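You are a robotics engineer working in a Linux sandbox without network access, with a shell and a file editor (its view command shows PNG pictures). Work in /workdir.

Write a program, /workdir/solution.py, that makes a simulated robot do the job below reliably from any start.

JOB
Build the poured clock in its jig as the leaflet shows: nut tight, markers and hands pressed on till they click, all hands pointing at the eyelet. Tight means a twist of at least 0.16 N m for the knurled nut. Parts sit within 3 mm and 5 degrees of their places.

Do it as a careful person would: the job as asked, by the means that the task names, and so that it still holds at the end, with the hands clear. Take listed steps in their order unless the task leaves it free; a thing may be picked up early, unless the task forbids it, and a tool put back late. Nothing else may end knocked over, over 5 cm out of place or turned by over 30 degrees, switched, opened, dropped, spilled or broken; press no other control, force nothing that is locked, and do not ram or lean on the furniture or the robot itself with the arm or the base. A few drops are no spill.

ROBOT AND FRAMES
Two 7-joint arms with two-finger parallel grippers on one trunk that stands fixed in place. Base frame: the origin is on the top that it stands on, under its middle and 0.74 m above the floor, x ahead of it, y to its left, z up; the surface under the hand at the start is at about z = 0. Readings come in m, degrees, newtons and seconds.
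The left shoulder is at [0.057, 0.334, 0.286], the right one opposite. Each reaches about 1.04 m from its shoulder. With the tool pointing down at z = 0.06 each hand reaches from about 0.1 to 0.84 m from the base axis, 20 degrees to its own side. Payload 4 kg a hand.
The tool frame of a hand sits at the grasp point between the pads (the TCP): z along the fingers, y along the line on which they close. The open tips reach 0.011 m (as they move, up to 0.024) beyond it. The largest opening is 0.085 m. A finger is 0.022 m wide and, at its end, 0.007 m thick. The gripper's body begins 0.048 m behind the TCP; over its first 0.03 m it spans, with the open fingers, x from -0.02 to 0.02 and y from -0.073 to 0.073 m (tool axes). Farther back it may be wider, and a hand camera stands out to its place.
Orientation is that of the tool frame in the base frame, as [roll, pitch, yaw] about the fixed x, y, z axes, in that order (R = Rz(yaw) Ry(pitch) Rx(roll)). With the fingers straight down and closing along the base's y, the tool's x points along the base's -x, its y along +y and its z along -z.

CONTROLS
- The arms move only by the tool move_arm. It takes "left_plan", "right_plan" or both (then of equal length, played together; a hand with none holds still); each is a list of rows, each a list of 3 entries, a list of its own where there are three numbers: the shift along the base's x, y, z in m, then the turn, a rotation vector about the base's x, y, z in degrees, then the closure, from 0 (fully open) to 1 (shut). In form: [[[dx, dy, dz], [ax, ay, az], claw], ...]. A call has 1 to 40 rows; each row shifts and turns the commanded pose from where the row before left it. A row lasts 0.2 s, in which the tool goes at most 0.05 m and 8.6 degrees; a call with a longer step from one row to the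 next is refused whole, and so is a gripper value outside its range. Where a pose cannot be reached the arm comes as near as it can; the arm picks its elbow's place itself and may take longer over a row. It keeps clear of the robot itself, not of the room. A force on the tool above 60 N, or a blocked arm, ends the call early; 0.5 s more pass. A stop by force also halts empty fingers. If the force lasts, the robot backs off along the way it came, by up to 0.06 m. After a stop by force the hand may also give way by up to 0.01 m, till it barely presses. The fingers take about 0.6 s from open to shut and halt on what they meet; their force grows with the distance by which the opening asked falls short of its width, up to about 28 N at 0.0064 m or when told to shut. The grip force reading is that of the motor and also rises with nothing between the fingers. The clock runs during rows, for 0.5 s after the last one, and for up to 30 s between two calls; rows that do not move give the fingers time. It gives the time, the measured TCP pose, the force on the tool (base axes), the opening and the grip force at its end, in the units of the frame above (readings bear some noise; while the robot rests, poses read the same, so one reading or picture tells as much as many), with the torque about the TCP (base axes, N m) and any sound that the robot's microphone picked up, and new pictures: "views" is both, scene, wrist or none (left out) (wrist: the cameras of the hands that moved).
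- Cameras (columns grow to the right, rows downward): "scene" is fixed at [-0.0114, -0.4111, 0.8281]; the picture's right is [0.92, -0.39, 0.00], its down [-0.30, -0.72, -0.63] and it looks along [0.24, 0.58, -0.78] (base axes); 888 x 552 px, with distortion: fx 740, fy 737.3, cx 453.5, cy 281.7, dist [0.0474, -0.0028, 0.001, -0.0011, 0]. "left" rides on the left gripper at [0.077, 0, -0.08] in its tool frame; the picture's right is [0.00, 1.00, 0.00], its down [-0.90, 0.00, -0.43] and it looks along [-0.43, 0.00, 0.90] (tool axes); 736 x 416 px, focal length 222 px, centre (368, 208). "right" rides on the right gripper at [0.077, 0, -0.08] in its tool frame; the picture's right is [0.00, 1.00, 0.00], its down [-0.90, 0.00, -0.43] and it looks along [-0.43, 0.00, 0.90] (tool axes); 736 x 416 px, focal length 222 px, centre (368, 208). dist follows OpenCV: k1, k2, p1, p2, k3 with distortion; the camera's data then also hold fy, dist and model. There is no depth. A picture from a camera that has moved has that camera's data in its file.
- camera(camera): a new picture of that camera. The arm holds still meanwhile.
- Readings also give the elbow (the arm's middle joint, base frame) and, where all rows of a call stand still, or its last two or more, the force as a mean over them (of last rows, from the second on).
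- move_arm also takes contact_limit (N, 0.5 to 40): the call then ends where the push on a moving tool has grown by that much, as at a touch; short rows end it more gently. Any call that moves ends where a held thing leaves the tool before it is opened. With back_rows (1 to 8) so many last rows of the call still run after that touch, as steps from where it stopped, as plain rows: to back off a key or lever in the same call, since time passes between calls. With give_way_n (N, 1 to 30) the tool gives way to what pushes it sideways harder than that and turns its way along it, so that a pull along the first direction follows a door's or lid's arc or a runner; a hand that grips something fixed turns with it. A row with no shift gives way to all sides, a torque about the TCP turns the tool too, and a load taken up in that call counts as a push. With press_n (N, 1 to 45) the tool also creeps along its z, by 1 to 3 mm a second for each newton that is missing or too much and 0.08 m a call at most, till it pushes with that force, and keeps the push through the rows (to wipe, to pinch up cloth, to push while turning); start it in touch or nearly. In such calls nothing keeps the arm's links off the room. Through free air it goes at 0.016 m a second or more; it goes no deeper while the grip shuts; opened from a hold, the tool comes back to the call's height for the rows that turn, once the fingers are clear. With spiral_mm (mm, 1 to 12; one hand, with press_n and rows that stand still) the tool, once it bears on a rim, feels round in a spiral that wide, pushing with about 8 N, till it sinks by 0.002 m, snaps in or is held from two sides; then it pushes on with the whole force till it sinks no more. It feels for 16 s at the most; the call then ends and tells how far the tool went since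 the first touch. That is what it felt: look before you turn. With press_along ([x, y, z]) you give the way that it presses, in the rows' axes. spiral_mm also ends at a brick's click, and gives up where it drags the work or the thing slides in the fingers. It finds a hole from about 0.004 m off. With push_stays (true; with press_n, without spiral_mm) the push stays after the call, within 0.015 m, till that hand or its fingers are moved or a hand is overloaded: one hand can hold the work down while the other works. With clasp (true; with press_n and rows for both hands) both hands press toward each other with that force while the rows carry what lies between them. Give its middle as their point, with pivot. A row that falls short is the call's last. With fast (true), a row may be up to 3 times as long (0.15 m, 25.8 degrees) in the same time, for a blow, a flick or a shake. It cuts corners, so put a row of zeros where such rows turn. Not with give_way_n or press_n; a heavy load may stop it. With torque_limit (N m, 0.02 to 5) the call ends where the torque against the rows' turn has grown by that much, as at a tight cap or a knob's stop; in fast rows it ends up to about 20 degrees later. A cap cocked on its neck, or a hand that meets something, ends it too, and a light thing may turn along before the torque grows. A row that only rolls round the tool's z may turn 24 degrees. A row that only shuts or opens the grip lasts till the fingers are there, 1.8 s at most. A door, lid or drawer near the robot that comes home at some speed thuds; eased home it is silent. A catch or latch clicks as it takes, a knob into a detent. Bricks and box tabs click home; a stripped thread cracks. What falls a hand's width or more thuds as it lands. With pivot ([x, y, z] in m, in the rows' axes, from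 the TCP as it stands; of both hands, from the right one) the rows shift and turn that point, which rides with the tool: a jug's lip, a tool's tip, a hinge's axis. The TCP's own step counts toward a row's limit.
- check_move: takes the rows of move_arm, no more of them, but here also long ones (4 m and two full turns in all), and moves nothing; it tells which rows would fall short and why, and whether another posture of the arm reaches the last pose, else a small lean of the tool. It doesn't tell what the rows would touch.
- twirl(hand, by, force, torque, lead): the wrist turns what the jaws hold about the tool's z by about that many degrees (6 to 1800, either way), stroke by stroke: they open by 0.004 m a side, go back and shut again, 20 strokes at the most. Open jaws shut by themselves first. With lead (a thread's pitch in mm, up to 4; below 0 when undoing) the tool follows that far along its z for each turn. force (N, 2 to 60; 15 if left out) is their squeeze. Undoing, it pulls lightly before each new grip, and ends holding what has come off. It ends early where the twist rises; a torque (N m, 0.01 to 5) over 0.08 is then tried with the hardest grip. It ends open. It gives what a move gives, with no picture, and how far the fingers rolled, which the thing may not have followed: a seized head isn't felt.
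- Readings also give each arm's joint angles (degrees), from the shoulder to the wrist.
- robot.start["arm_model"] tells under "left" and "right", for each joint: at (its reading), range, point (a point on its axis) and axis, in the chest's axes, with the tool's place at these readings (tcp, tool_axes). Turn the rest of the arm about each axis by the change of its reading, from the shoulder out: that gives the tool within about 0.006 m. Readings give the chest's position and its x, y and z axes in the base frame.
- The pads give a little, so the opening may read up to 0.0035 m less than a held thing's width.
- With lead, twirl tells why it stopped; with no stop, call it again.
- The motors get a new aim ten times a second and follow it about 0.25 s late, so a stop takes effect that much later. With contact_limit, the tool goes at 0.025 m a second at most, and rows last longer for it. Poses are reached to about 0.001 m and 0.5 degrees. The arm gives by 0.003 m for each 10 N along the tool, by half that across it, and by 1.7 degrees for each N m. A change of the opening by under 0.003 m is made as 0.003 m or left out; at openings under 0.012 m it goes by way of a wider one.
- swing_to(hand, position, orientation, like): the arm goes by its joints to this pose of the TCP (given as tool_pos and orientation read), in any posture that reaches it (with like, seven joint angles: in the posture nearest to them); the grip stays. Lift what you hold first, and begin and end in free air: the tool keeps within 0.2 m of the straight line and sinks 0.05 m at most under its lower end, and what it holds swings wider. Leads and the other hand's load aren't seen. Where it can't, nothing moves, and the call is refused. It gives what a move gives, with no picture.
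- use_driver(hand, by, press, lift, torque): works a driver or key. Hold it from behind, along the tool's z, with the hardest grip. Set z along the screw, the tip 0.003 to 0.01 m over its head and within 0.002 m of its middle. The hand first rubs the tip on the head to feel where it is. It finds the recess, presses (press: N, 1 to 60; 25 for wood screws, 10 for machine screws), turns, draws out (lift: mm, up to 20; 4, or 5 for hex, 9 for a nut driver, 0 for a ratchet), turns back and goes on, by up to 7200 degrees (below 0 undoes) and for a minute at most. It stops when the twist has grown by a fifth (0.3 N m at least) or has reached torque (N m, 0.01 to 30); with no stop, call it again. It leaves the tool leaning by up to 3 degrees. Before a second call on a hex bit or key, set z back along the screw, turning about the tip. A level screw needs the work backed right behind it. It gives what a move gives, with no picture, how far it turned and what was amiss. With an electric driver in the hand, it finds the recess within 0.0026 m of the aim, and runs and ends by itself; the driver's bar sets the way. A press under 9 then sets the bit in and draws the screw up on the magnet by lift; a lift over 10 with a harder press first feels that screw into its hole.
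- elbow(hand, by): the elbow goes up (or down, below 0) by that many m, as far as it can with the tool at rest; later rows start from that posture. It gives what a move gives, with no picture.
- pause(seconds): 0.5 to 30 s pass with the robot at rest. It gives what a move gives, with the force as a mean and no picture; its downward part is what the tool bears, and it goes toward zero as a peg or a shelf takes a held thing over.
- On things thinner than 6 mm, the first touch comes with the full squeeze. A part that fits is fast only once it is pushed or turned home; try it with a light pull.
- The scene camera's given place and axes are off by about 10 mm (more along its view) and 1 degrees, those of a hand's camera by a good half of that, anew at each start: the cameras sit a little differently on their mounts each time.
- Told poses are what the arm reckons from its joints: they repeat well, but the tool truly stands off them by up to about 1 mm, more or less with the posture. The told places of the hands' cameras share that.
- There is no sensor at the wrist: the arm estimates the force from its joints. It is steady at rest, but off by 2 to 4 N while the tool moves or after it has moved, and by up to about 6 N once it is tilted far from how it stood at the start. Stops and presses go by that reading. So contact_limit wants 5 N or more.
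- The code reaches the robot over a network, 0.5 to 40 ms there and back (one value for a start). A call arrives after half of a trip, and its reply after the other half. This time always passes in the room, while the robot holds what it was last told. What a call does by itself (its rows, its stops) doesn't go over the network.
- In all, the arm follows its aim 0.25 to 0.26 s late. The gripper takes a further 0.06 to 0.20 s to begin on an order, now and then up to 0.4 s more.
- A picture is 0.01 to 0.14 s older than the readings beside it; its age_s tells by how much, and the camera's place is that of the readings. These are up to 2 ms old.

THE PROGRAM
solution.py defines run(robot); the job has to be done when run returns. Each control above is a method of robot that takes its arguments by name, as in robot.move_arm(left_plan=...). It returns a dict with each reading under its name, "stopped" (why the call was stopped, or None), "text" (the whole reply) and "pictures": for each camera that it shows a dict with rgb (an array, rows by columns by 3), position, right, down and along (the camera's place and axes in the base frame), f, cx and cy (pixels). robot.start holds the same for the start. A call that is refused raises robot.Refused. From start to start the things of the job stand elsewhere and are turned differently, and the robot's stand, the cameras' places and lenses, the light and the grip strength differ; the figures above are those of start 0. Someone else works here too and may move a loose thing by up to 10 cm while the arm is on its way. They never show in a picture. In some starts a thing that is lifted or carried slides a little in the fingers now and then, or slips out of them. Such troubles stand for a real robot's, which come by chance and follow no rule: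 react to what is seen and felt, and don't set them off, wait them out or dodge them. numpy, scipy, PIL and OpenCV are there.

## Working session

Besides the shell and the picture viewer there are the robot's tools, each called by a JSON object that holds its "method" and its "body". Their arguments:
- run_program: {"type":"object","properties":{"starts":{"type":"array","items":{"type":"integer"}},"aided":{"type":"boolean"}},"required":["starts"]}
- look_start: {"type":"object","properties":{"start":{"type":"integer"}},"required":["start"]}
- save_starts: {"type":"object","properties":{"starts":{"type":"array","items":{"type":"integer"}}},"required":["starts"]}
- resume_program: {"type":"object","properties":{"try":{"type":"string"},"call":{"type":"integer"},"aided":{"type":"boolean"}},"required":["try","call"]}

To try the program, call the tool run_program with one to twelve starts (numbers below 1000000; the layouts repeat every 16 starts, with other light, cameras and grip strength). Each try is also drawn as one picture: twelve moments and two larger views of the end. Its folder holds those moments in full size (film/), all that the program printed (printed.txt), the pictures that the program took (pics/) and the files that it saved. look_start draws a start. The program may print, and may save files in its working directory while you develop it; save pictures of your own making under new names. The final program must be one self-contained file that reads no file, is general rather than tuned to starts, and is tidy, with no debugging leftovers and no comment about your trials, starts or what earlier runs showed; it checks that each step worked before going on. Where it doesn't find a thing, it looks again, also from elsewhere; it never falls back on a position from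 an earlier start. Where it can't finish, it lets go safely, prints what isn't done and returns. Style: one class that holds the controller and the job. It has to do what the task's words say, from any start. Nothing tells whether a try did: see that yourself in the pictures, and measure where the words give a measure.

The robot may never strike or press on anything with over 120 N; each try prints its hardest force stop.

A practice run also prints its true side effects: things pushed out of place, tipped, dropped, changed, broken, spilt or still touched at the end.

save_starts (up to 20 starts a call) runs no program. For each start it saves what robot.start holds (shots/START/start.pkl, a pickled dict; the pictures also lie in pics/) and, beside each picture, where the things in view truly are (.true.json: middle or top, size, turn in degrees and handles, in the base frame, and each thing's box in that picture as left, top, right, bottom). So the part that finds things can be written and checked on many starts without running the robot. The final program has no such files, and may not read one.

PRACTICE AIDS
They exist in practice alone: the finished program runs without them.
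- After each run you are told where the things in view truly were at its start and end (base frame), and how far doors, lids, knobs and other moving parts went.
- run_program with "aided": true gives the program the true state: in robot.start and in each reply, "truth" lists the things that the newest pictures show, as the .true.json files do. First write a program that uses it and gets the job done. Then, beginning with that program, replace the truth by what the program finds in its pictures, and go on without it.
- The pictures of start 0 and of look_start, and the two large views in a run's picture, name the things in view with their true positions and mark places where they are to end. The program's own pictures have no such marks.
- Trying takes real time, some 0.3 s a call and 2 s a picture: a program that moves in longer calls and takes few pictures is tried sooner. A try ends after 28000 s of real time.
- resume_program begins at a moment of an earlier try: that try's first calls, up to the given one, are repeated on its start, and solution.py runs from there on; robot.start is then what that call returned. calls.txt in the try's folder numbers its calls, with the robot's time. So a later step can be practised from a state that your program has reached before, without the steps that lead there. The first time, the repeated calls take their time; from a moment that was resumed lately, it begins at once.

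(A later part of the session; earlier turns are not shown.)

```bash
cd /workdir && cat src/c_shapes.py src/e_grasps.py
```

```text
# ---------------------------------------------------------------- the kit's parts as shapes

def circle(radius, at=(0, 0), count=None):
    angles = np.linspace(0, 2 * np.pi, count or int(np.clip(radius * 3, 12, 90)), endpoint=False)
    return np.c_[np.cos(angles), np.sin(angles)] * radius + at


def square(half):
    return np.array([(half, half), (-half, half), (-half, -half), (half, -half)], float)


def raised(points, z):
    return np.c_[points, np.full(len(points), z)]


def contour(corners, z, spacing=None):
    """Points, tangents and lengths round a level loop: at its corners, or spaced along its sides."""
    corners = raised(corners, z)
    sides = np.roll(corners, -1, 0) - corners
    if spacing is None:
        return np.c_[corners, unit(sides + np.roll(sides, 1, 0)), np.linalg.norm(sides, axis=1)]
    return np.vstack([stroke(corner, corner + side, spacing) for corner, side in zip(corners, sides)])


def stroke(start, end, spacing):
    length = np.linalg.norm(end - start)
    count = int(np.ceil(length / spacing))
    along = (np.arange(count)[:, None] + 0.5) / count
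    return np.c_[start + along * (end - start), np.tile([*(end - start) / length, length / count], (count, 1))]


def solid(corners, low, high, spacing=None):
    """An upright convex body; without a spacing it is round, and its sides show only as an outline."""
    corners = np.array(corners, float)
    normals = raised(unit((np.roll(corners, -1, 0) - corners)[:, ::-1] * [1, -1]), 0)
    planes = np.vstack([np.c_[normals, (normals[:, :2] * corners).sum(1)], [0, 0, 1, high], [0, 0, -1, -low]])
    rims = [contour(corners, z, spacing) for z in ((low, high) if high - low > 2 else (high,))]
    return SimpleNamespace(corners=corners, low=low, high=high, planes=planes, rims=np.vstack(rims))


def outline(part, eye):
    """The edges of a part that show from the eye, all in the part's own frame."""
    edges = part.lines + [body.rims for body in part.solids]
    for body in part.solids:
        facing = body.planes[:-2, :3] @ eye > body.planes[:-2, 3]
        if body.high - body.low > 4:
            edges += [stroke(np.r_[corner, body.low + 0.5], np.r_[corner, body.high - 0.5], 2)
                      for corner in body.corners[facing != np.roll(facing, 1)]]
    edges = np.vstack(edges)
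    for body in part.solids:
        outside = edges[:, :3] @ body.planes[:, :3].T - body.planes[:, 3] + 0.05
        rate = (eye - edges[:, :3]) @ body.planes[:, :3].T + 1e-9
        enter = np.where(rate < 0, -outside / rate, 0).max(1)
        leave = np.where(rate > 0, -outside / rate, 1).min(1)
        edges = edges[np.maximum(enter, 0) > leave]
    return edges


def cue(tint, height, radius, rings=()):
    """What gives a part away from afar: a patch of a tint, or circles, at a height over its foot."""
    return SimpleNamespace(tint=tint, height=height, radius=radius, rings=rings)


def kit_part(name, solids, lines=(), tint=None, paint=(), middle=0.0, repeat=0, **facts):
    """A part: its bodies and lines, points that show its tint, and the turn after which it looks the same."""
    return SimpleNamespace(name=name, solids=solids, lines=list(lines), tint=tint, paint=np.array(paint, float),
                           middle=middle * UP, repeat=repeat, **facts)


def washer(name, radius, thickness, tint, seat, tips, thread=0.0):
    return kit_part(name, [solid(circle(radius), 0, thickness)], [contour(circle(BORE), thickness)], tint,
                    raised(circle((radius + BORE) / 2, count=8), thickness), kind="washer", top=thickness,
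                    cue=cue(tint, thickness, radius, (radius, BORE)), width=2 * radius, rests=(16.0,), seat=seat,
                    landing=seat + thread, tips=tips, straddle=15.0)


def marker(name, radius, peg, tint, paint):
    return kit_part(name, [solid(circle(radius), 5, 15), solid(circle(peg), 0, 5)], [], tint, paint, 10.0,
                    kind="marker", top=15.0, cue=cue(tint, 11, radius), width=2 * radius, peg=2 * peg,
                    rests=(0.0, TRAY_TOP - 5), seat=48.0, tips=7.5, straddle=0.0)


def clock_hand(name, hub, bore, top, blade, length, tint, seat):
    taper = length - 2.5 * blade
    shape = [(hub - 1, -blade), (taper, -blade), (length, -0.5), (length, 0.5), (taper, blade), (hub - 1, blade)]
    paint = [(x, 0, top - 1) for x in (-0.7 * hub, 0.7 * hub, 0.4 * length, 0.7 * length)]
    return kit_part(name, [solid(circle(hub), 0, top), solid(shape, 3.5, 5, 2.5)],
                    [contour(circle(bore), top)] if bore else [], tint, paint, repeat=360, kind="hand", top=top,
                    cue=cue(tint, top, hub, (hub, bore) if bore else (hub,)), width=2 * hub, rests=(14.0,), seat=seat,
                    tips=0.5, straddle=2 * bore + 2.5 if bore else 0.0)


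def jig_wall(start, span):
    arc = np.array([toward(angle)[:2] for angle in np.arange(start, start + span + 1, 15)])
    return np.vstack([81 * arc, 68 * arc[::-1]])


BORE = 5.15
EYELET = 50.0
JIG_BASE = 10.0
TRAY_TOP = 14.0
POCKET_FLOOR = 28.0
HOURS = [74 * toward(-30 * hour) for hour in range(12)]

JIG = kit_part("jig", [], [contour(jig_wall(start, 150), 46, 7) for start in (-75, 105)]
               + [contour(square(half), 34, 5) for half in (28.7, 34)],
               repeat=180, kind="jig", top=46.0, cue=cue(None, 46, 81, (68, 81)), rests=(0.0,))
JIG_BULK = kit_part("jig", [solid(square(82), 0, JIG_BASE), solid(square(34), 10, 34), solid(circle(3, (EYELET, 0)), 10, 58)]
                    + [solid(jig_wall(start, 15), 10, 46) for start in [*range(-75, 75, 15), *range(105, 255, 15)]])
ROBOT_BULK = kit_part("robot", [solid(circle(50, (57, 334 * side)), 0, 300) for side in (-1, 1)]
                      + [solid(circle(50), 0, 100), solid(circle(25), 0, 400), solid(square(1) * (72, 27), 0, 110)])
MOVEMENT = kit_part("movement", [solid(square(27.5), 0, 16, 3), solid(circle(5), 16, 36.5),
                                 solid(circle(3.5), 36.5, 44), solid(circle(2), 44, 55)], [], "black",
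                    raised(square(18), 16), repeat=90, kind="movement", top=16.0, cue=cue("brass", 27, 6), width=56.0,
                    rests=(0.0,), seat=POCKET_FLOOR, landing=POCKET_FLOOR, tips=8.0, straddle=24.0)
FACE = kit_part("face", [solid(circle(90), 0, 6)],
                [contour(circle(5.1), 6), contour(circle(3.5, (EYELET, 0)), 6), contour(circle(6.2, (EYELET, 0)), 6)]
                + [contour(circle(3.8 if hour % 3 else 4.8, place[:2]), 6) for hour, place in enumerate(HOURS)],
                repeat=360, kind="face", top=6.0, cue=cue(None, 6, 90, (90,)), width=180.0, rests=(45.0,), seat=47.0)
RUBBER = washer("rubber washer", 13.6, 3.0, "black", 44.0, -1.5)
STEEL = washer("steel washer", 11.8, 1.6, "plain", 53.0, -3.0)
NUT = washer("nut", 11.2, 8.0, "brass", 54.6, 1.2, 5.4)
LARGE = marker("large marker", 7.7, 3.3, "brass", raised(circle(6, count=8), 7))
SMALL = marker("small marker", 6.0, 2.5, "white", np.outer((6, 10, 14), UP))
HOUR_HAND = clock_hand("hour hand", 8.1, 3.5, 5.8, 4.6, 50.0, "black", 65.0)
MINUTE_HAND = clock_hand("minute hand", 7.1, 2.1, 5.8, 3.5, 66.0, "white", 71.0)
SECOND_HAND = clock_hand("second hand", 5.1, 0, 7.8, 1.2, 72.0, "red", 77.0)


def resting_poses(part, levels, place):
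    """How a part may rest with its middle over a place: upright on each level, a marker also toppled."""
    turns = np.arange(0, part.repeat, 3 if part is FACE else 6) if part.repeat else [0]
    poses = [frame(UP * level, rot("z", turn)) for level in levels for turn in turns]
    for level in (level for level in levels if part.kind == "marker" and level not in part.rests[1:]):
        poses.append(frame(UP * (level + 15), rot("y", 180)))
        poses += [frame(UP * (level + height), rot("z", turn) @ rot("y", tilt)) @ frame(-part.middle)
                  for tilt, height in ((90, part.width / 2), (45, (part.width / 2 + 5) * 0.707))
                  for turn in range(0, 360, 20)]
    return [shifted(pose, place * [1, 1, 0]) for pose in poses]


# ---------------------------------------------------------------- ways to take hold

def grips_for(thing, rack_heading):
    """Each way to take a thing: its use (mount it, pass it on, or only move it), a cost, a pose and a width."""
    part, pose = thing.part, thing.pose
    if part.kind == "marker":
        return standing_marker_grips(thing) if abs(pose[2, 2]) > 0.9 else toppled_marker_grips(thing)
    racked = abs(pose[2, 3] - part.rests[0]) < 1.5
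    if part.repeat:
        headings = bearing(pose[:3, 0]) + np.arange(0, 360, min(part.repeat, 180))
    else:
        headings = rack_heading + np.arange(0, 360, 180 if racked else 20)
    point = apply(pose, UP * (part.tips if racked else max(part.tips, 0.3)))
    return [("mount", 0, grip_pose(point, heading, part.width), part.width) for heading in headings]


def standing_marker_grips(thing):
    part, upright = thing.part, thing.pose[2, 2] > 0
    use, height, width = ("mount", part.tips, part.width) if upright else ("pass", 5.2, part.peg)
    point, low = apply(thing.pose, UP * height), place_of(thing) - UP * (4 if upright else 2.5)
    grips = []
    for heading in range(0, 360, 15):
        grips += [(use, abs(inset - 11) / 10, grip_pose(point, heading, width, 0, inset), width) for inset in (11, 5, 17)]
        grips += [("move", 4 - lean / 30, grip_pose(low, heading, part.width, lean, inset), part.width)
                  for lean, inset in ((-20, 7), (-35, 3))]
    return grips


def toppled_marker_grips(thing):
    """A toppled marker lies on its head's side, or is propped on its peg. It is taken by peg, sides or ends."""
    part, along, middle = thing.part, bearing(thing.pose[:3, 2]), place_of(thing)
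    propped, stances = thing.pose[2, 2] > 0.3, ((0, 11), (0, 4), (0, 18), (-25, 4))
    grips = [("mount", 1, thing.pose @ grip_pose(UP * part.tips, 0, part.width, 0, 6), part.width)] if propped else []
    for roll in (0, -8, 8):
        rolled = frame(middle, rot("z", along) @ rot("x", roll) @ rot("z", -along)) @ frame(-middle)
        low, cost = (2.3 if roll else 4) * UP, abs(roll) / 8
        ways = [(middle, along + turn, part.width) for turn in (0, 180)]
        if not propped:
            grips.append(("pass", cost, rolled @ grip_pose(apply(thing.pose, UP * 4.2) - low, along, part.peg, 0, 0), part.peg))
            ways += [(apply(thing.pose, UP * part.top / 2), along + turn, part.top) for turn in (90, 270)]
        grips += [("move", 4 + cost - lean / 30 + abs(inset - 11) / 20,
                   rolled @ grip_pose(point - low, heading, width, lean, inset), width)
                  for point, heading, width in ways for lean, inset in stances]
    return grips


def likeness(first, second):
    """How much two options are bound to fail together: the same hand, with its wrist and camera at like places."""
    wrists, cameras = (np.linalg.norm(apply(first.pose, point) - apply(second.pose, point))
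                       for point in (-300 * UP, CAMERA))
    return (first.hand == second.hand) * (np.exp(-wrists / 60) + 2 * np.exp(-cameras / 40))


def cradle(angle, flips, squeeze):
    """Both hands' poses in the face's frame, their open fingers' edges against its rim from either side."""
    reach = 11 + np.sqrt((FACE.width / 2) ** 2 - (CRADLE_OPENING / 2) ** 2) - squeeze
    return {hand: grip_pose(SIDE[hand] * reach * toward(angle) - 8 * UP, angle + flip, CRADLE_OPENING)
            for hand, flip in zip(HANDS, flips)}


def on_the_table(thing):
    """The thing's pose with its middle over the origin and its lowest point on the table."""
    lowest = min(apply(thing.pose, body.rims[:, :3])[:, 2].min() for body in thing.part.solids)
    return shifted(thing.pose, -np.r_[place_of(thing)[:2], lowest])
```

```bash
cd /workdir && cat src/d_find.py
```

```text
# ---------------------------------------------------------------- finding parts in pictures

def grid_over(low, high, cell):
    xs, ys = (np.arange(a, b, cell) for a, b in zip(low, high))
    return np.stack(np.meshgrid(xs, ys, [0.0], indexing="ij"), -1)[:, :, 0]


def laid_flat(view, image, grid):
    """What an image of the view shows at the points of a level grid."""
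    steps = np.array([grid[0, 1] - grid[0, 0], grid[1, 0] - grid[0, 0], grid[0, 0] - view.pose[:3, 3]])
    lens = np.array([[view.f, 0, view.centre[0]], [0, view.f, view.centre[1]], [0, 0, 1]])
    return cv2.warpPerspective(image, lens @ (steps @ view.pose[:3, :3]).T, grid.shape[1::-1],
                               flags=cv2.WARP_INVERSE_MAP | cv2.INTER_LINEAR)


def from_above(views, grid, read):
    """The mean over the views of what they show on a level grid; near views count most."""
    total, weights = 0, np.float32(1e-3)
    for view in views:
        weight = cv2.erode(laid_flat(view, layer(view, "worth"), grid), np.ones((3, 3)))[..., None]
        total = total + np.atleast_3d(read(view)) * weight
        weights = weights + weight
    return total / weights


def likely_places(views, part, level, low, high, count):
    """Where the views agree on the part's cue, the likeliest place first."""
    cue = part.cue
    cell = 3.0 if cue.radius > 40 else 1.5
    grid = grid_over(low, high, cell) + UP * (level + cue.height)
    across = grid_over(*np.outer([-1, 1], [1, 1]) * (np.ceil(cue.radius * 1.8 / cell) + [[0], [0.5]]) * cell, cell)
    radius, angle = np.linalg.norm(across, axis=2), np.arctan2(across[..., 0], across[..., 1])

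    def match(image, kernel, scale):
        return cv2.filter2D(image, -1, kernel / scale.sum(), borderType=cv2.BORDER_CONSTANT)

    score = 1.0
    if cue.tint:
        tint = from_above(views, grid, lambda view: laid_flat(view, layer(view, cue.tint), grid))[..., 0]
        inner, outer = radius < cue.radius * 0.9, abs(radius / cue.radius - 1.55) < 0.25
        score = match(tint, inner, inner) - (0 if cue.rings else 0.8 * match(tint, outer, outer))
    if cue.rings:
        field = from_above(views, grid, lambda view: edge_field(laid_flat(view, colours(view), grid), 0.6))
        band = sum(np.exp(-((radius - ring) / cell) ** 2) for ring in cue.rings)
        score = score * np.maximum(0, sum(match(field[..., i], band * wave(2 * angle), band)
                                          for i, wave in enumerate((np.cos, np.sin))))
    peaks = np.argwhere((score == ndimage.maximum_filter(score, int(2 * cue.radius / cell) | 1)) & (score > 0.06))
    peaks = sorted(map(tuple, peaks), key=lambda peak: -score[peak])[:count]
    return [(score[peak], grid[peak] * [1, 1, 0]) for peak in peaks]


def best_views(views, place, count):
    """The views that show a place best, from sides that differ."""
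    worth = np.array([sample(layer(view, "worth"), project(view, place + raised(square(8), 0))).min() for view in views])
    sides = unit(np.array([view.pose[:3, 3] for view in views]) - place)
    worth[worth < 0.15 * worth.max()] = 0
    chosen = []
    while len(chosen) < count and worth.any():
        chosen.append(views[worth.argmax()])
        worth *= np.minimum(1, np.linalg.norm(sides - sides[worth.argmax()], axis=1) / 0.8)
    return chosen


def projected_edges(view, part, pose):
    """A part's visible edge points, and their pixel places, normals and lengths in the view."""
    edges = outline(part, apply(np.linalg.inv(pose), view.pose[:3, 3]))
    pixels = project(view, apply(pose, edges[:, :3]))
    along = project(view, apply(pose, edges[:, :3] + 0.1 * edges[:, 3:6])) - pixels
    seen = sample(view.clear, pixels) > 0
    lengths = np.linalg.norm(along, axis=1) * 10 * edges[:, 6]
    return edges[seen, :3], pixels[seen], unit(along[seen, ::-1] * [1, -1]), lengths[seen]


def best_shift(views, part, pose, shifts, doubts=0.0):
    """Tries a pose at each shift: edges found count for it, edges missing against it."""
    total = np.zeros(len(shifts)) - doubts
    for view in views:
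        points, _, normals, lengths = projected_edges(view, part, pose)
        field = sample(layer(view, "edges"), project(view, apply(pose, points) + shifts[:, None]))
        doubled = np.c_[normals[:, 0] ** 2 - normals[:, 1] ** 2, 2 * normals.prod(1)]
        total += ((field * doubled).sum(2) - 0.3) @ lengths
    return total.max(), shifted(pose, shifts[total.argmax()])


def nearest_edges(view, pixels, normals, reach):
    """How far along its normal each pixel's edge lies, and how sure that edge is."""
    steps = np.arange(-reach - 1, reach + 1.01, 0.25)
    line = pixels[:, None] + normals[:, None] * steps[:, None]
    lines = np.array([line + side * normals[:, None, ::-1] * [1, -1] for side in (-0.7, 0, 0.7)])
    profile = sample(colours(view), lines, cv2.INTER_CUBIC).mean(0)
    slope, steps = np.linalg.norm(profile[:, 4:] - profile[:, :-4], axis=2), steps[3:-3]
    before, here, after = slope[:, :-2], slope[:, 1:-1], slope[:, 2:]
    worth = (here >= after) * (here > before) * np.sqrt(here) * np.exp(-(steps / reach) ** 2)
    best = np.arange(len(pixels)), worth.argmax(1)
    bend = np.minimum(before[best] - 2 * here[best] + after[best], -1e-6)
    offsets = steps[best[1]] + np.clip(0.125 * (before[best] - after[best]) / bend, -0.25, 0.25)
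    return offsets, ramp(here[best], 4, 18) * (worth.max(1) > 0)


def refine(views, part, pose, loose=(3, 3, 0.01, 0.01, 0.01, 5), axes=np.eye(3), wide=()):
    """Draws a pose onto the edges in the views; loose says how far it may be off along and about the axes."""
    start, total = pose, np.zeros(6)
    pivot = frame(apply(pose, part.middle), axes)
    for reach in (*wide, 2.5, 1.5, 1, 1):
        rows = []
        for view in views:
            points, pixels, normals, lengths = projected_edges(view, part, pose)
            points = apply(pose, points)
            lever = np.radians(points - apply(pose, part.middle))
            motions = [*axes.T, *(np.cross(axis, lever) for axis in axes.T)]
            rates = [((project(view, points + 0.01 * motion) - pixels) * normals).sum(1) * 100 for motion in motions]
            rows.append(np.column_stack([*nearest_edges(view, pixels, normals, reach), lengths, *rates]))
        rows = np.vstack(rows)
        offsets, sure, lengths, rates = rows[:, 0], rows[:, 1], rows[:, 2], rows[:, 3:]
        prior, change = 1 / np.square(loose), np.zeros(6)
        for _ in range(8):
            weights = sure / (1 + ((offsets - rates @ change) / (0.35 * reach)) ** 2) ** 2
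            change = np.linalg.solve((rates.T * weights) @ rates + np.diag(prior),
                                     (rates.T * weights) @ offsets - prior * total)
        total += change
        pose = pivot @ nudge(total) @ np.linalg.inv(pivot) @ start
    hits = sure * np.exp(-((offsets - rates @ change) / 0.7) ** 2)
    tint = share_of(views, part.tint, apply(pose, part.paint)) if part.tint else 1.0
    fit = hits @ lengths / (lengths.sum() + 1)
    return SimpleNamespace(part=part, pose=pose, views=views, gain=(hits - 0.35) @ lengths / len(views), fit=fit,
                           quality=fit * ramp(tint, 0.1, 0.45))


def as_expected(seen):
    """Whether a part shows where it should be; glare may wash out its tint, but not its edges."""
    return seen.quality > SURE or seen.fit > 0.55


def place_of(thing):
    return apply(thing.pose, thing.part.middle)


def share_of(views, tint, points):
    """How much of the points shows a tint, from 0 to 1."""
    seen, tints = (np.array([sample(image(view), project(view, points)) for view in views])
                   for image in (lambda view: view.clear, lambda view: layer(view, tint)))
    return float((tints * seen).sum() / (seen.sum() + 0.01))


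def identify(views, part, poses, span=3.75, **freedom):
    """The pose, among those given and their level shifts, that best explains the views."""
    shifts = grid_over([-span] * 2, [span + 0.1] * 2, 1.25).reshape(-1, 3)
    stances = {}
    for pose in poses:
        stances.setdefault(tuple(pose[2, 2:].round(1)), []).append(best_shift(views, part, pose, shifts))
    likely = [pose for tried in stances.values() for _, pose in sorted(tried, key=lambda item: -item[0])[:3]]
    return max((refine(views, part, pose, **freedom) for pose in likely), key=lambda found: found.gain)


def search(views, part, levels, low, high, known, count, **freedom):
    """The best sightings of a part within the bounds, on the bench or on top of the known things."""
    floors = heights_of(known)
    claimed = ndimage.maximum_filter(floors, 5)

    def may_rest(level, place):
        if look_up(floors, place) > 0:
            return abs(look_up(floors, place) - level) < 1
        return look_up(claimed, place) < level + 1 and (level in part.rests or level <= TRAY_TOP)

    places = [(score, place, level) for level in levels
              for score, place in likely_places(views, part, level, low, high, count + 30) if may_rest(level, place)]
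    sightings, tried = [], []
    for score, place, level in sorted(places, key=lambda item: -item[0]):
        near = best_views(views, place + UP * (level + part.top), 4 if part.kind == "marker" else 3)
        if near and len(tried) < count + 3 * len(levels) and all(apart(place, other) > 10 for other in tried):
            tried.append(place)
            alike = [other for other in levels if abs(other - level) < 20 and may_rest(other, place)]
            found = identify(near, part, resting_poses(part, alike, place), **freedom)
            if part.kind == "marker" and not look_up(floors, place):
                on_table = place_of(found)[2] < 12
                ground = raised(circle(part.width / 2 + 9, place[:2]), 0 if on_table else TRAY_TOP)
                found.quality *= ramp(share_of(near, "table" if on_table else "wood", ground), 0.2, 0.75)
            sightings.append((found.quality * (1 + score), found))
    return [found for _, found in sorted(sightings, key=lambda item: -item[0]) if found.quality > SURE][:count]


# ---------------------------------------------------------------- free room

def footprints(views):
    """Where something stands on the bench: no two views see the bare table through a spot just above it."""
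    grid = grid_over(BENCH_LOW, BENCH_HIGH, BENCH_CELL) + 9 * UP
    through = sum(laid_flat(view, layer(view, "table") * (layer(view, "worth") > 0.03), grid) for view in views)
    gaps, _ = ndimage.label(~ndimage.binary_closing(through < 1.3, iterations=2))
    return ndimage.binary_opening((gaps == 0) | (np.bincount(gaps.ravel())[gaps] < 300), iterations=2)


def heights_of(things):
    """A map of the bench that tells how high these things stand."""
    heights = np.zeros(np.ceil((BENCH_HIGH - BENCH_LOW) / BENCH_CELL).astype(int), np.float32)
    bodies = [apply(thing.pose, np.vstack([raised(body.corners, body.low), raised(body.corners, body.high)]))
              for thing in things for body in thing.part.solids]
    for corners in sorted(bodies, key=lambda corners: corners[:, 2].max()):
        cells = np.round((corners[:, :2] - BENCH_LOW) / BENCH_CELL).astype(np.int32)
        cv2.fillConvexPoly(heights, cv2.convexHull(cells[:, ::-1].copy()), corners[:, 2].max())
    return heights


def look_up(chart, points):
    cells = np.round((points[..., :2] - BENCH_LOW) / BENCH_CELL).astype(int)
    return chart[tuple(np.moveaxis(np.clip(cells, 0, np.array(chart.shape[:2]) - 1), -1, 0))]


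def with_margins(heights):
    return np.dstack([cv2.dilate(heights, cv2.getStructuringElement(cv2.MORPH_ELLIPSE, (size, size)))
                      for size in (1, 3, 5, 9)])


@lru_cache
def hand_points(opening):
    """Points all over the fingers, the gripper, its camera and the wrist, in the tool frame."""
    points = [block[0] + x * (block[4] - block[0]) + np.array([1 - y, y, 0, 0]) @ (block[:4] - block[0]) * (1 - z)
              + np.array([0, 0, 1 - y, y]) @ (block[:4] - block[0]) * z
              for block in gripper_boxes(opening) for x in np.linspace(0, 1, 5) for y in (0, 0.5, 1)
              for z in (0, 0.15, 0.4, 1)]
    return np.vstack([points, raised(square(20) + CAMERA[:2], CAMERA[2] + 15)]
                     + [raised(circle(50, count=12), z) for z in (-110, -170, -230)])


def blocks_sight(room, pose, place):
    """Whether something tall stands between a hand's camera and a place."""
    line = place + np.outer(np.linspace(0.3, 1, 20), apply(pose, CAMERA) - place)
    return bool((look_up(room, line)[:, 3] > np.maximum(line[:, 2], 60)).any())


def crowding(room, pose, opening):
    """A cost for how near a hand comes to what stands round it; room holds the heights with their margins."""
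    points = apply(pose, hand_points(round(opening)))
    inside = look_up(room, points) > points[:, 2:]
    return float(np.sqrt(inside.sum(0)) @ [3, 0.8, 0.25, 0.08])
```

```bash
cd /workdir && sed -n 1,370p src/f_robot.py
```

```text
# ---------------------------------------------------------------- the robot and its job

CRADLE_OPENING = 50.0
TRIES = 8
STROKE = 150.0
NUT_TORQUE = 0.2  # N m
STIFFNESS = 2.1  # of an arm along its tool, in N per mm
PARKING = {"left": (330, 480, 260), "right": (380, -480, 260)}
SURVEY = {  # the camera's place, then the tool's heading and lean
    "left": [(330, 340, 250, 45, 0), (330, 90, 250, 15, 0), (300, -50, 220, 90, 20), (300, 130, 250, 100, -20),
             (260, 0, 250, 170, 0), (400, 130, 220, 180, -15), (330, 230, 250, 180, 15), (300, 60, 230, 235, 0),
             (350, 340, 250, 250, 0)],
    "right": [(330, -270, 250, -40, 0), (330, -20, 250, -15, 0), (300, -50, 220, -90, 20), (320, -320, 250, -100, 0),
              (330, -400, 250, -180, 0), (400, -130, 220, -180, -15), (240, -190, 260, -170, 15),
              (240, 40, 250, -180, 0), (300, -100, 240, -235, -20), (320, -370, 250, -250, 0)]}
KIT = [(FACE, 1), (MOVEMENT, 1), (NUT, 1), (RUBBER, 1), (STEEL, 1), (HOUR_HAND, 1), (MINUTE_HAND, 1), (SECOND_HAND, 1),
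       (LARGE, 4), (SMALL, 8)]


class ClockBuilder:
    """Finds the kit with the hands' cameras and builds the clock. A mishap raises RuntimeError and is tried again."""

    def __init__(self, robot):
        self.robot = robot
        self.state = robot.start
        self.mishaps = (RuntimeError, ValueError, robot.Refused)
        chest = np.array(robot.start["chest position"]) * 1000
        self.arms = {hand: arm_from(robot.start["arm_model"][hand], chest) for hand in HANDS}
        self.cameras = {hand: SimpleNamespace(mount=np.eye(4), offset=np.zeros(3), grey=np.full(3, 128.0))
                        for hand in HANDS}
        self.aim = {hand: self.pose(hand) for hand in HANDS}
        self.opening = {hand: FULL_OPENING for hand in HANDS}
        self.load = {hand: None for hand in HANDS}
        self.clicked = False
        self.loose, self.built, self.lost, self.failed = [], [], [], []
        self.jig = self.anchor = self.clock = self.clutter = self.leaflet = self.rack_heading = None

    # ------------------------------------------------------------ moving

    def pose(self, hand):
        """The measured tool pose, in the frame that both arms share."""
        position = np.array(self.state[hand + "_tool_pos"]) * 1000 - self.cameras[hand].offset
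        return frame(position, Rotation.from_euler("xyz", self.state[hand + "_orientation"], degrees=True).as_matrix())

    def width(self, hand):
        return self.state[hand + "_grip_width"] * 1000

    def plans(self, paths):
        return {hand + "_plan": [[((b[:3, 3] - a[:3, 3]) / 1000).tolist(),
                                  Rotation.from_matrix(b[:3, :3] @ a[:3, :3].T).as_rotvec(degrees=True).tolist(),
                                  1 - self.opening[hand] / FULL_OPENING]
                                 for a, b in zip([self.aim[hand]] + poses, poses)] for hand, poses in paths.items()}

    def follow(self, paths, **options):
        """Takes the hands through their poses, a row each; tells whether they got to the end."""
        for first in range(0, max(map(len, paths.values())), 40):
            pieces = {hand: poses[first:first + 40] for hand, poses in paths.items()}
            self.state = self.robot.move_arm(**self.plans(pieces), **options)
            self.clicked |= any(line.startswith("heard") and "snap" in line for line in self.state["text"].split("\n"))
            for hand, piece in pieces.items():
                self.aim[hand] = self.pose(hand) if self.state["stopped"] or "press_n" in options else piece[-1]
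            if self.state["stopped"]:
                return False
        return True

    def move(self, hand, goal, step=20.0, **options):
        return self.follow({hand: between(self.aim[hand], goal, step)}, **options)

    def set_grip(self, hand, opening):
        self.opening[hand] = opening
        self.follow({hand: [self.aim[hand]]})

    def reachable(self, paths):
        sparse = {hand: poses[::-int(np.ceil(len(poses) / 40))][::-1] for hand, poses in paths.items()}
        return "fall short" not in self.robot.check_move(**self.plans(sparse))["text"]

    def spins(self, hand, goal):
        """Both ways to turn to the goal's heading, first the one that leaves the wrist most room."""
        arm, start = self.arms[hand], self.aim[hand]
        first, last = (bearing(wrist_of(arm, pose)) for pose in (start, goal))
        short = wrap(heading_of(goal) - heading_of(start))
        roll = self.state[hand + "_joint angles"][6] * arm.signs[6] + wrap(last - first)
        return sorted((short, short - np.copysign(360, short)), key=lambda spin: abs(roll - spin) + 0.3 * abs(spin))

    def route(self, hand, goal, spin):
        """Up, across and down to the goal, keeping the wrist out of the dead zone round the shoulder."""
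        arm, start = self.arms[hand], self.aim[hand]
        if apart(start[:3, 3], goal[:3, 3]) < 12 and abs(spin) < 20:
            return between(start, goal, 30, spin) + [goal]
        first, last = (within_reach(arm, at_height(pose, max(pose[2, 3], TRAVEL_Z))) for pose in (start, goal))
        nearest = min(np.hypot(*wrist_of(arm, pose)[:2]) for pose in (first, last))
        path = between(start, first, 40, least=0)
        for pose in between(first, last, 36, spin):
            path += between((path or [start])[-1], within_reach(arm, pose, nearest), 48, least=0)
        return path + between(last, goal, 30, least=0) + [goal]

    def travel(self, hand, goal, beyond=None):
        """Goes to a pose in free air if a way there, and on to the pose beyond, is in reach."""
        for spin in self.spins(hand, goal):
            path = self.route(hand, goal, spin)
            if self.reachable({hand: path + ([] if beyond is None else between(goal, beyond, 30))}):
                self.arrive(hand, self.follow({hand: path}))
                return True
        return False

    def swing(self, hand, goal):
        """Goes to a pose by the joints, for when the present posture has no way there."""
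        start, high = (within_reach(self.arms[hand], at_height(pose, max(pose[2, 3], 220)), 300)
                       for pose in (self.aim[hand], goal))
        self.move(hand, start, 40)
        for _, joints in postures(self.arms[hand], high)[:3]:
            try:
                self.state = self.robot.swing_to(
                    hand=hand, position=((high[:3, 3] + self.cameras[hand].offset) / 1000).tolist(), like=joints.tolist(),
                    orientation=Rotation.from_matrix(high[:3, :3]).as_euler("xyz", degrees=True).tolist())
            except self.robot.Refused:
                continue
            self.aim[hand] = self.pose(hand)
            return True
        return False

    def arrive(self, hand, undisturbed):
        """After a move in free air: trims the aim toward where the tool is, and checks the hand's load."""
        gap = self.pose(hand)[:3, 3] - self.aim[hand][:3, 3]
        self.aim[hand] = self.pose(hand) if np.linalg.norm(gap) > 3 else blend(self.aim[hand], self.pose(hand), 0.4)
        if self.load[hand] and not self.holds(hand):
            raise RuntimeError(f"the {self.load[hand].part.name} left the fingers")
        if not undisturbed:
            raise RuntimeError(f"the {hand} arm was stopped on its way")

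    def holds(self, hand):
        return abs(self.width(hand) - self.load[hand].width) < 3.5

    def option(self, hand, pose, lift, opening, room=None, cost=0.0, **facts):
        """A pose to work at, the pose to come from, and a cost for posture, crowding and the way there."""
        hover = backed(pose, lift)
        found = postures(self.arms[hand], pose)
        cost += found[0][0] if found else np.inf
        cost += max(0, 155 - np.hypot(*wrist_of(self.arms[OTHER[hand]], pose)[:2])) / 5
        if found and room is not None:
            cost += crowding(room, pose, opening)
        cost += abs(wrap(heading_of(pose) - heading_of(self.aim[hand]))) / 300 + self.parked(hand)
        return SimpleNamespace(hand=hand, pose=pose, hover=hover, opening=opening, cost=cost, **facts)

    def go_over_best(self, options, alone=True):
        """Brings a hand over the cheapest option that it can work, and returns that option."""
        cheapest = min((option.cost for option in options), default=np.inf)
        options, order = [option for option in options if option.cost < cheapest + 8], []
        while options and len(order) < 12:
            best = min(options, key=lambda option: option.cost + sum(likeness(option, tried) for tried in order))
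            order.append(best)
            options = [option for option in options if option is not best]
        for by_joints in (False, True):
            for option in order[:3] if by_joints else order:
                if alone:
                    self.park(OTHER[option.hand])
                if not self.load[option.hand]:
                    self.opening[option.hand] = option.opening
                if (not by_joints or self.swing(option.hand, option.hover)) \
                        and self.travel(option.hand, option.hover, option.pose):
                    return option
        raise RuntimeError("a place is out of reach")

    def parked(self, hand):
        return apart(self.aim[hand][:3, 3], PARKING[hand]) < 20

    def park(self, hand):
        if not self.parked(hand):
            self.go_over_best([self.option(hand, frame(PARKING[hand], tool_axes(heading)), 0, FULL_OPENING)
                               for heading in range(0, 360, 30)], alone=False)

    def feel_down(self, hand, goal, limit=6.0):
        """Goes on along the tool to just past the goal, or till it meets that force; tells how far short it ends."""
        self.move(hand, backed(goal, -limit / 3), 2.5, contact_limit=limit)
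        return float((goal[:3, 3] - self.pose(hand)[:3, 3]) @ goal[:3, 2])

    def back_off(self, hand, by=60.0):
        start = self.aim[hand]
        path = between(start, backed(start, 10), 5) + between(backed(start, 10), backed(start, by), 25)
        self.arrive(hand, self.follow({hand: path}))

    # ------------------------------------------------------------ looking

    def look(self, hand):
        picture = self.robot.camera(camera=hand)["pictures"][hand]
        camera = self.cameras[hand]
        return view_from(picture, camera, shifted(self.pose(hand), camera.offset), self.width(hand))

    def survey(self, hand):
        """Pictures of the hand's side of the bench from all round."""
        self.park(OTHER[hand])
        self.opening[hand] = FULL_OPENING
        views = []
        for *place, heading, lean in SURVEY[hand]:
            pose = frame(place, tool_axes(heading, lean)) @ frame(-CAMERA)
            if self.travel(hand, pose) or (self.swing(hand, pose) and self.travel(hand, pose)):
                views.append(self.look(hand))
        return views

    def look_round(self, place, hands=HANDS, height=140.0):
        """Pictures of a place from up to four sides, by the hand that has it easiest."""
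        room = self.room() if self.jig else None

        def options(hand, heading):
            poses = [(backed(frame(place * [1, 1, 0], tool_axes(heading + turn, lean)), height), abs(turn) / 50 - lean / 15)
                     for turn in (0, -20, 20) for lean in (0, -18, -35)]
            return [self.option(hand, pose, 0, FULL_OPENING, room, cost) for pose, cost in poses
                    if room is None or not blocks_sight(room, pose, place)]

        sides = {hand: [options(hand, bearing(self.arms[hand].shoulder - place) + turn) for turn in (-120, -40, 40, 120)]
                 for hand in hands}
        hand = min(hands, key=lambda hand: sum(min([8] + [option.cost for option in side]) for side in sides[hand]))
        roll = self.state[hand + "_joint angles"][6] * self.arms[hand].signs[6]
        views = []
        for side in sides[hand][::1 if roll > 0 else -1]:
            with suppress(RuntimeError):
                self.go_over_best(side)
                views.append(self.look(hand))
        return views

    def calibrate(self, hand, views):
        """Measures a hand's camera from its views, keeping what is known of the arm's offset."""
        offset = self.cameras[hand].offset
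        self.cameras[hand] = measure_camera(views)
        self.cameras[hand].offset = offset
        for view in views:
            corrected(view, self.cameras[hand])

    def gauge_height(self, hand, jig, view):
        """Feels for the floor of the jig's pocket, which tells the fingers' height better than pictures do."""
        floor = apply(jig, UP * POCKET_FLOOR)
        goal = self.go_over_best([self.option(hand, grip_pose(floor, heading, 0), 60, 0)
                                  for heading in bearing(jig[:3, 0]) + np.arange(0, 360, 90)]).pose
        self.move(hand, backed(goal, 8))
        error, camera = self.feel_down(hand, backed(goal, -4)) - 4, self.cameras[hand]
        if abs(error) < 5:
            camera.offset += error * UP
            camera.mount = shifted(camera.mount, -error * view.tool[:3, 2] @ view.told[:3, :3])
            self.aim[hand] = self.pose(hand)
        self.back_off(hand)

    def take_bearings(self):
        """Measures both cameras, ties both arms to the jig and finds the kit."""
        views, jig = [], None
        for hand in ("right", "left"):
            seen = self.survey(hand)
            if jig is None:
                self.calibrate(hand, seen)
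                sightings = search(seen, JIG, [0], BENCH_LOW, BENCH_HIGH, [], 1)
                if not sightings:
                    raise RuntimeError("the jig was not found")
                jig = sightings[0]
            close = self.look_round(place_of(jig), [hand], 150)
            self.calibrate(hand, seen + close)
            found = identify(close, JIG, [jig.pose, shifted(jig.pose, 2 * UP)], loose=(3, 3, 3, 0.01, 0.01, 5))
            if hand == "right":
                ways = [at_height(turned(found.pose, turn), 0) for turn in (0, 180)]
                jig.pose = max(ways, key=lambda pose: share_of(close, "plain", apply(pose, [[EYELET, 0, 56]])))
            offset = place_of(found) - place_of(jig)
            self.cameras[hand].offset += offset
            self.aim[hand] = shifted(self.aim[hand], -offset)
            self.gauge_height(hand, jig.pose, close[0])
            views += [corrected(view, self.cameras[hand]) for view in seen + close]
        self.jig, self.anchor, self.clock = jig, jig, jig.pose
        self.built = [SimpleNamespace(part=JIG_BULK, pose=jig.pose), SimpleNamespace(part=ROBOT_BULK, pose=np.eye(4))]
        spots = np.vstack([camera.spots for camera in self.cameras.values()])
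        tall = spots[(spots[:, 2] > 60) & (spots[:, 0] > place_of(jig)[0] + 100)]
        self.leaflet = np.median(tall[:, 0] - LEAFLET_SLOPE * tall[:, 2]) if len(tall) else BENCH_HIGH[0]
        self.take_stock(views)

    def take_stock(self, views):
        """Finds the loose parts, and maps what else stands on the bench."""
        self.loose = []
        for part, count in KIT:
            self.loose += search(views, part, part.rests, BENCH_LOW, (self.leaflet - 10, BENCH_HIGH[1]),
                                 self.built + self.loose, count)
        self.clutter = footprints(views) & (ndimage.maximum_filter(heights_of(
            [thing for thing in self.loose if thing.part.kind in ("marker", "movement")]), 3) == 0)
        racked = [place_of(thing) for thing in self.loose if thing.part.kind == "washer"]
        self.rack_heading = bearing(racked[0] - racked[1]) + 90 if len(racked) > 1 else 0.0

    def room(self, thing=None, ahead=False):
        """How high things stand round a loose thing; ahead counts the face as already in the jig."""
        others = [other for other in self.loose + self.built if other is not thing]
        if ahead:
            others.append(SimpleNamespace(part=FACE, pose=at_height(self.clock, FACE.seat)))
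        heights = heights_of(others)
        if thing is None or on_the_table(thing)[2, 3] > thing.pose[2, 3] - 4:
            heights = np.maximum(heights, CLUTTER_HEIGHT * self.clutter)
        ahead_of_leaflet = BENCH_LOW[0] + BENCH_CELL * np.arange(len(heights)) - self.leaflet + 15
        return with_margins(np.maximum(heights, ahead_of_leaflet[:, None] / LEAFLET_SLOPE).astype(np.float32))

    def seek(self, part, near=None):
        """Looks for a part that is not where it was: round its last place, then over the whole bench."""
        known = self.loose + self.built
        levels = {0.0, *part.rests}
        if part.width < 30:
            levels |= {JIG_BASE, TRAY_TOP, *(thing.pose[2, 3] + FACE.top for thing in known if thing.part is FACE)}
        high = np.array([self.leaflet - 10, BENCH_HIGH[1]])

        def close_look(place):
            found = search(self.look_round(place), part, sorted(levels), np.maximum(place[:2] - 130, BENCH_LOW),
                           np.minimum(place[:2] + 130, high), known, 1)
            return [thing for thing in found if thing.quality > CERTAIN]

        found = [] if near is None else close_look(near)
        if not found:
            hints = search(self.survey("left") + self.survey("right"), part, sorted(levels), BENCH_LOW, high, known, 3)
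            found = next(filter(None, (close_look(place_of(hint)) for hint in hints)), hints[:1])
        if not found:
            raise RuntimeError(f"a {part.name} was not found")
        self.loose += found
        return found[0]

    def forget(self, thing):
        self.loose = [other for other in self.loose if other is not thing]

    def confirm(self, thing, view):
        """The thing as a close view shows it, or None if it is not there as believed."""
        seen = identify([view], thing.part, [thing.pose], 7.5)
        if not as_expected(seen) or apart(place_of(seen), place_of(thing)) > 4:
            return None
        if thing.part.kind == "marker":
            views, levels = [view] + thing.views[:2], thing.part.rests if thing.views else [0.0]
            rival = identify(views, thing.part, resting_poses(thing.part, levels, place_of(seen)))
            differs = rival.pose[:3, 2] @ seen.pose[:3, 2] < 0.8 or abs(rival.pose[2, 3] - seen.pose[2, 3]) > 4
            if differs and rival.gain > refine(views, thing.part, seen.pose).gain + 3:
                return None
        return seen

    def load_seen(self, hand, view):
        """The held part as the hand's camera shows it; it takes clear edges to believe that it slid far."""
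        tool, load = self.pose(hand), self.load[hand]
        slides = np.arange(-8, 8.1, 0.5)
        turns = np.arange(-12, 13, 2) if load.part.kind == "hand" else [0]
        _, pose = max((best_shift([view], load.part, turned(tool @ load.grip, turn), np.outer(slides, tool[:3, 0]),
                                  1.2 * np.minimum(slides ** 2, 9)) for turn in turns), key=lambda item: item[0])
        return refine([view], load.part, pose, (0.7, 0.1, 0.01, 0.01, 0.01, 3), tool[:3, :3])

    # ------------------------------------------------------------ handling

    def grasps(self, thing, able=HANDS, ahead=False):
        """Every way for either hand to take a thing. It costs more if it went wrong before, or if it leaves the
        thing in a hand that is not able to mount it."""
        room, slack = self.room(thing, ahead), 20 if thing.part is MOVEMENT else 8

        def extra(hand, use, pose):
            detour = use != "move" and (OTHER[hand] if use == "pass" else hand) not in able
            return 3 * detour + sum(4 * np.exp(-apart(backed(failed, -24)[:3, 3], backed(pose, -24)[:3, 3]) / 10)
                                    * (failed[:3, 1] @ pose[:3, 1]) ** 8 for failed in self.failed)

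        return [self.option(hand, pose, 60, max(width, thing.part.width) + slack, room, cost + extra(hand, use, pose),
                            use=use, width=width)
                for use, cost, pose, width in grips_for(thing, self.rack_heading) for hand in HANDS]

    def pick(self, thing, able=HANDS):
        """Takes hold of a thing after a close look at it, and lifts it; returns the grasp."""
        doubted = None
        for _ in range(4):
            grasp = self.go_over_best(self.grasps(thing, able))
            seen = self.confirm(thing, self.look(grasp.hand))
            if seen or doubted and apart(place_of(doubted), place_of(thing)) < 4:
                break
            self.forget(thing)
            doubted, thing = thing, self.seek(thing.part, place_of(thing))
        else:
            raise RuntimeError(f"a {thing.part.name} is not where it was seen")
        hand, part, seen = grasp.hand, thing.part, seen or thing
```

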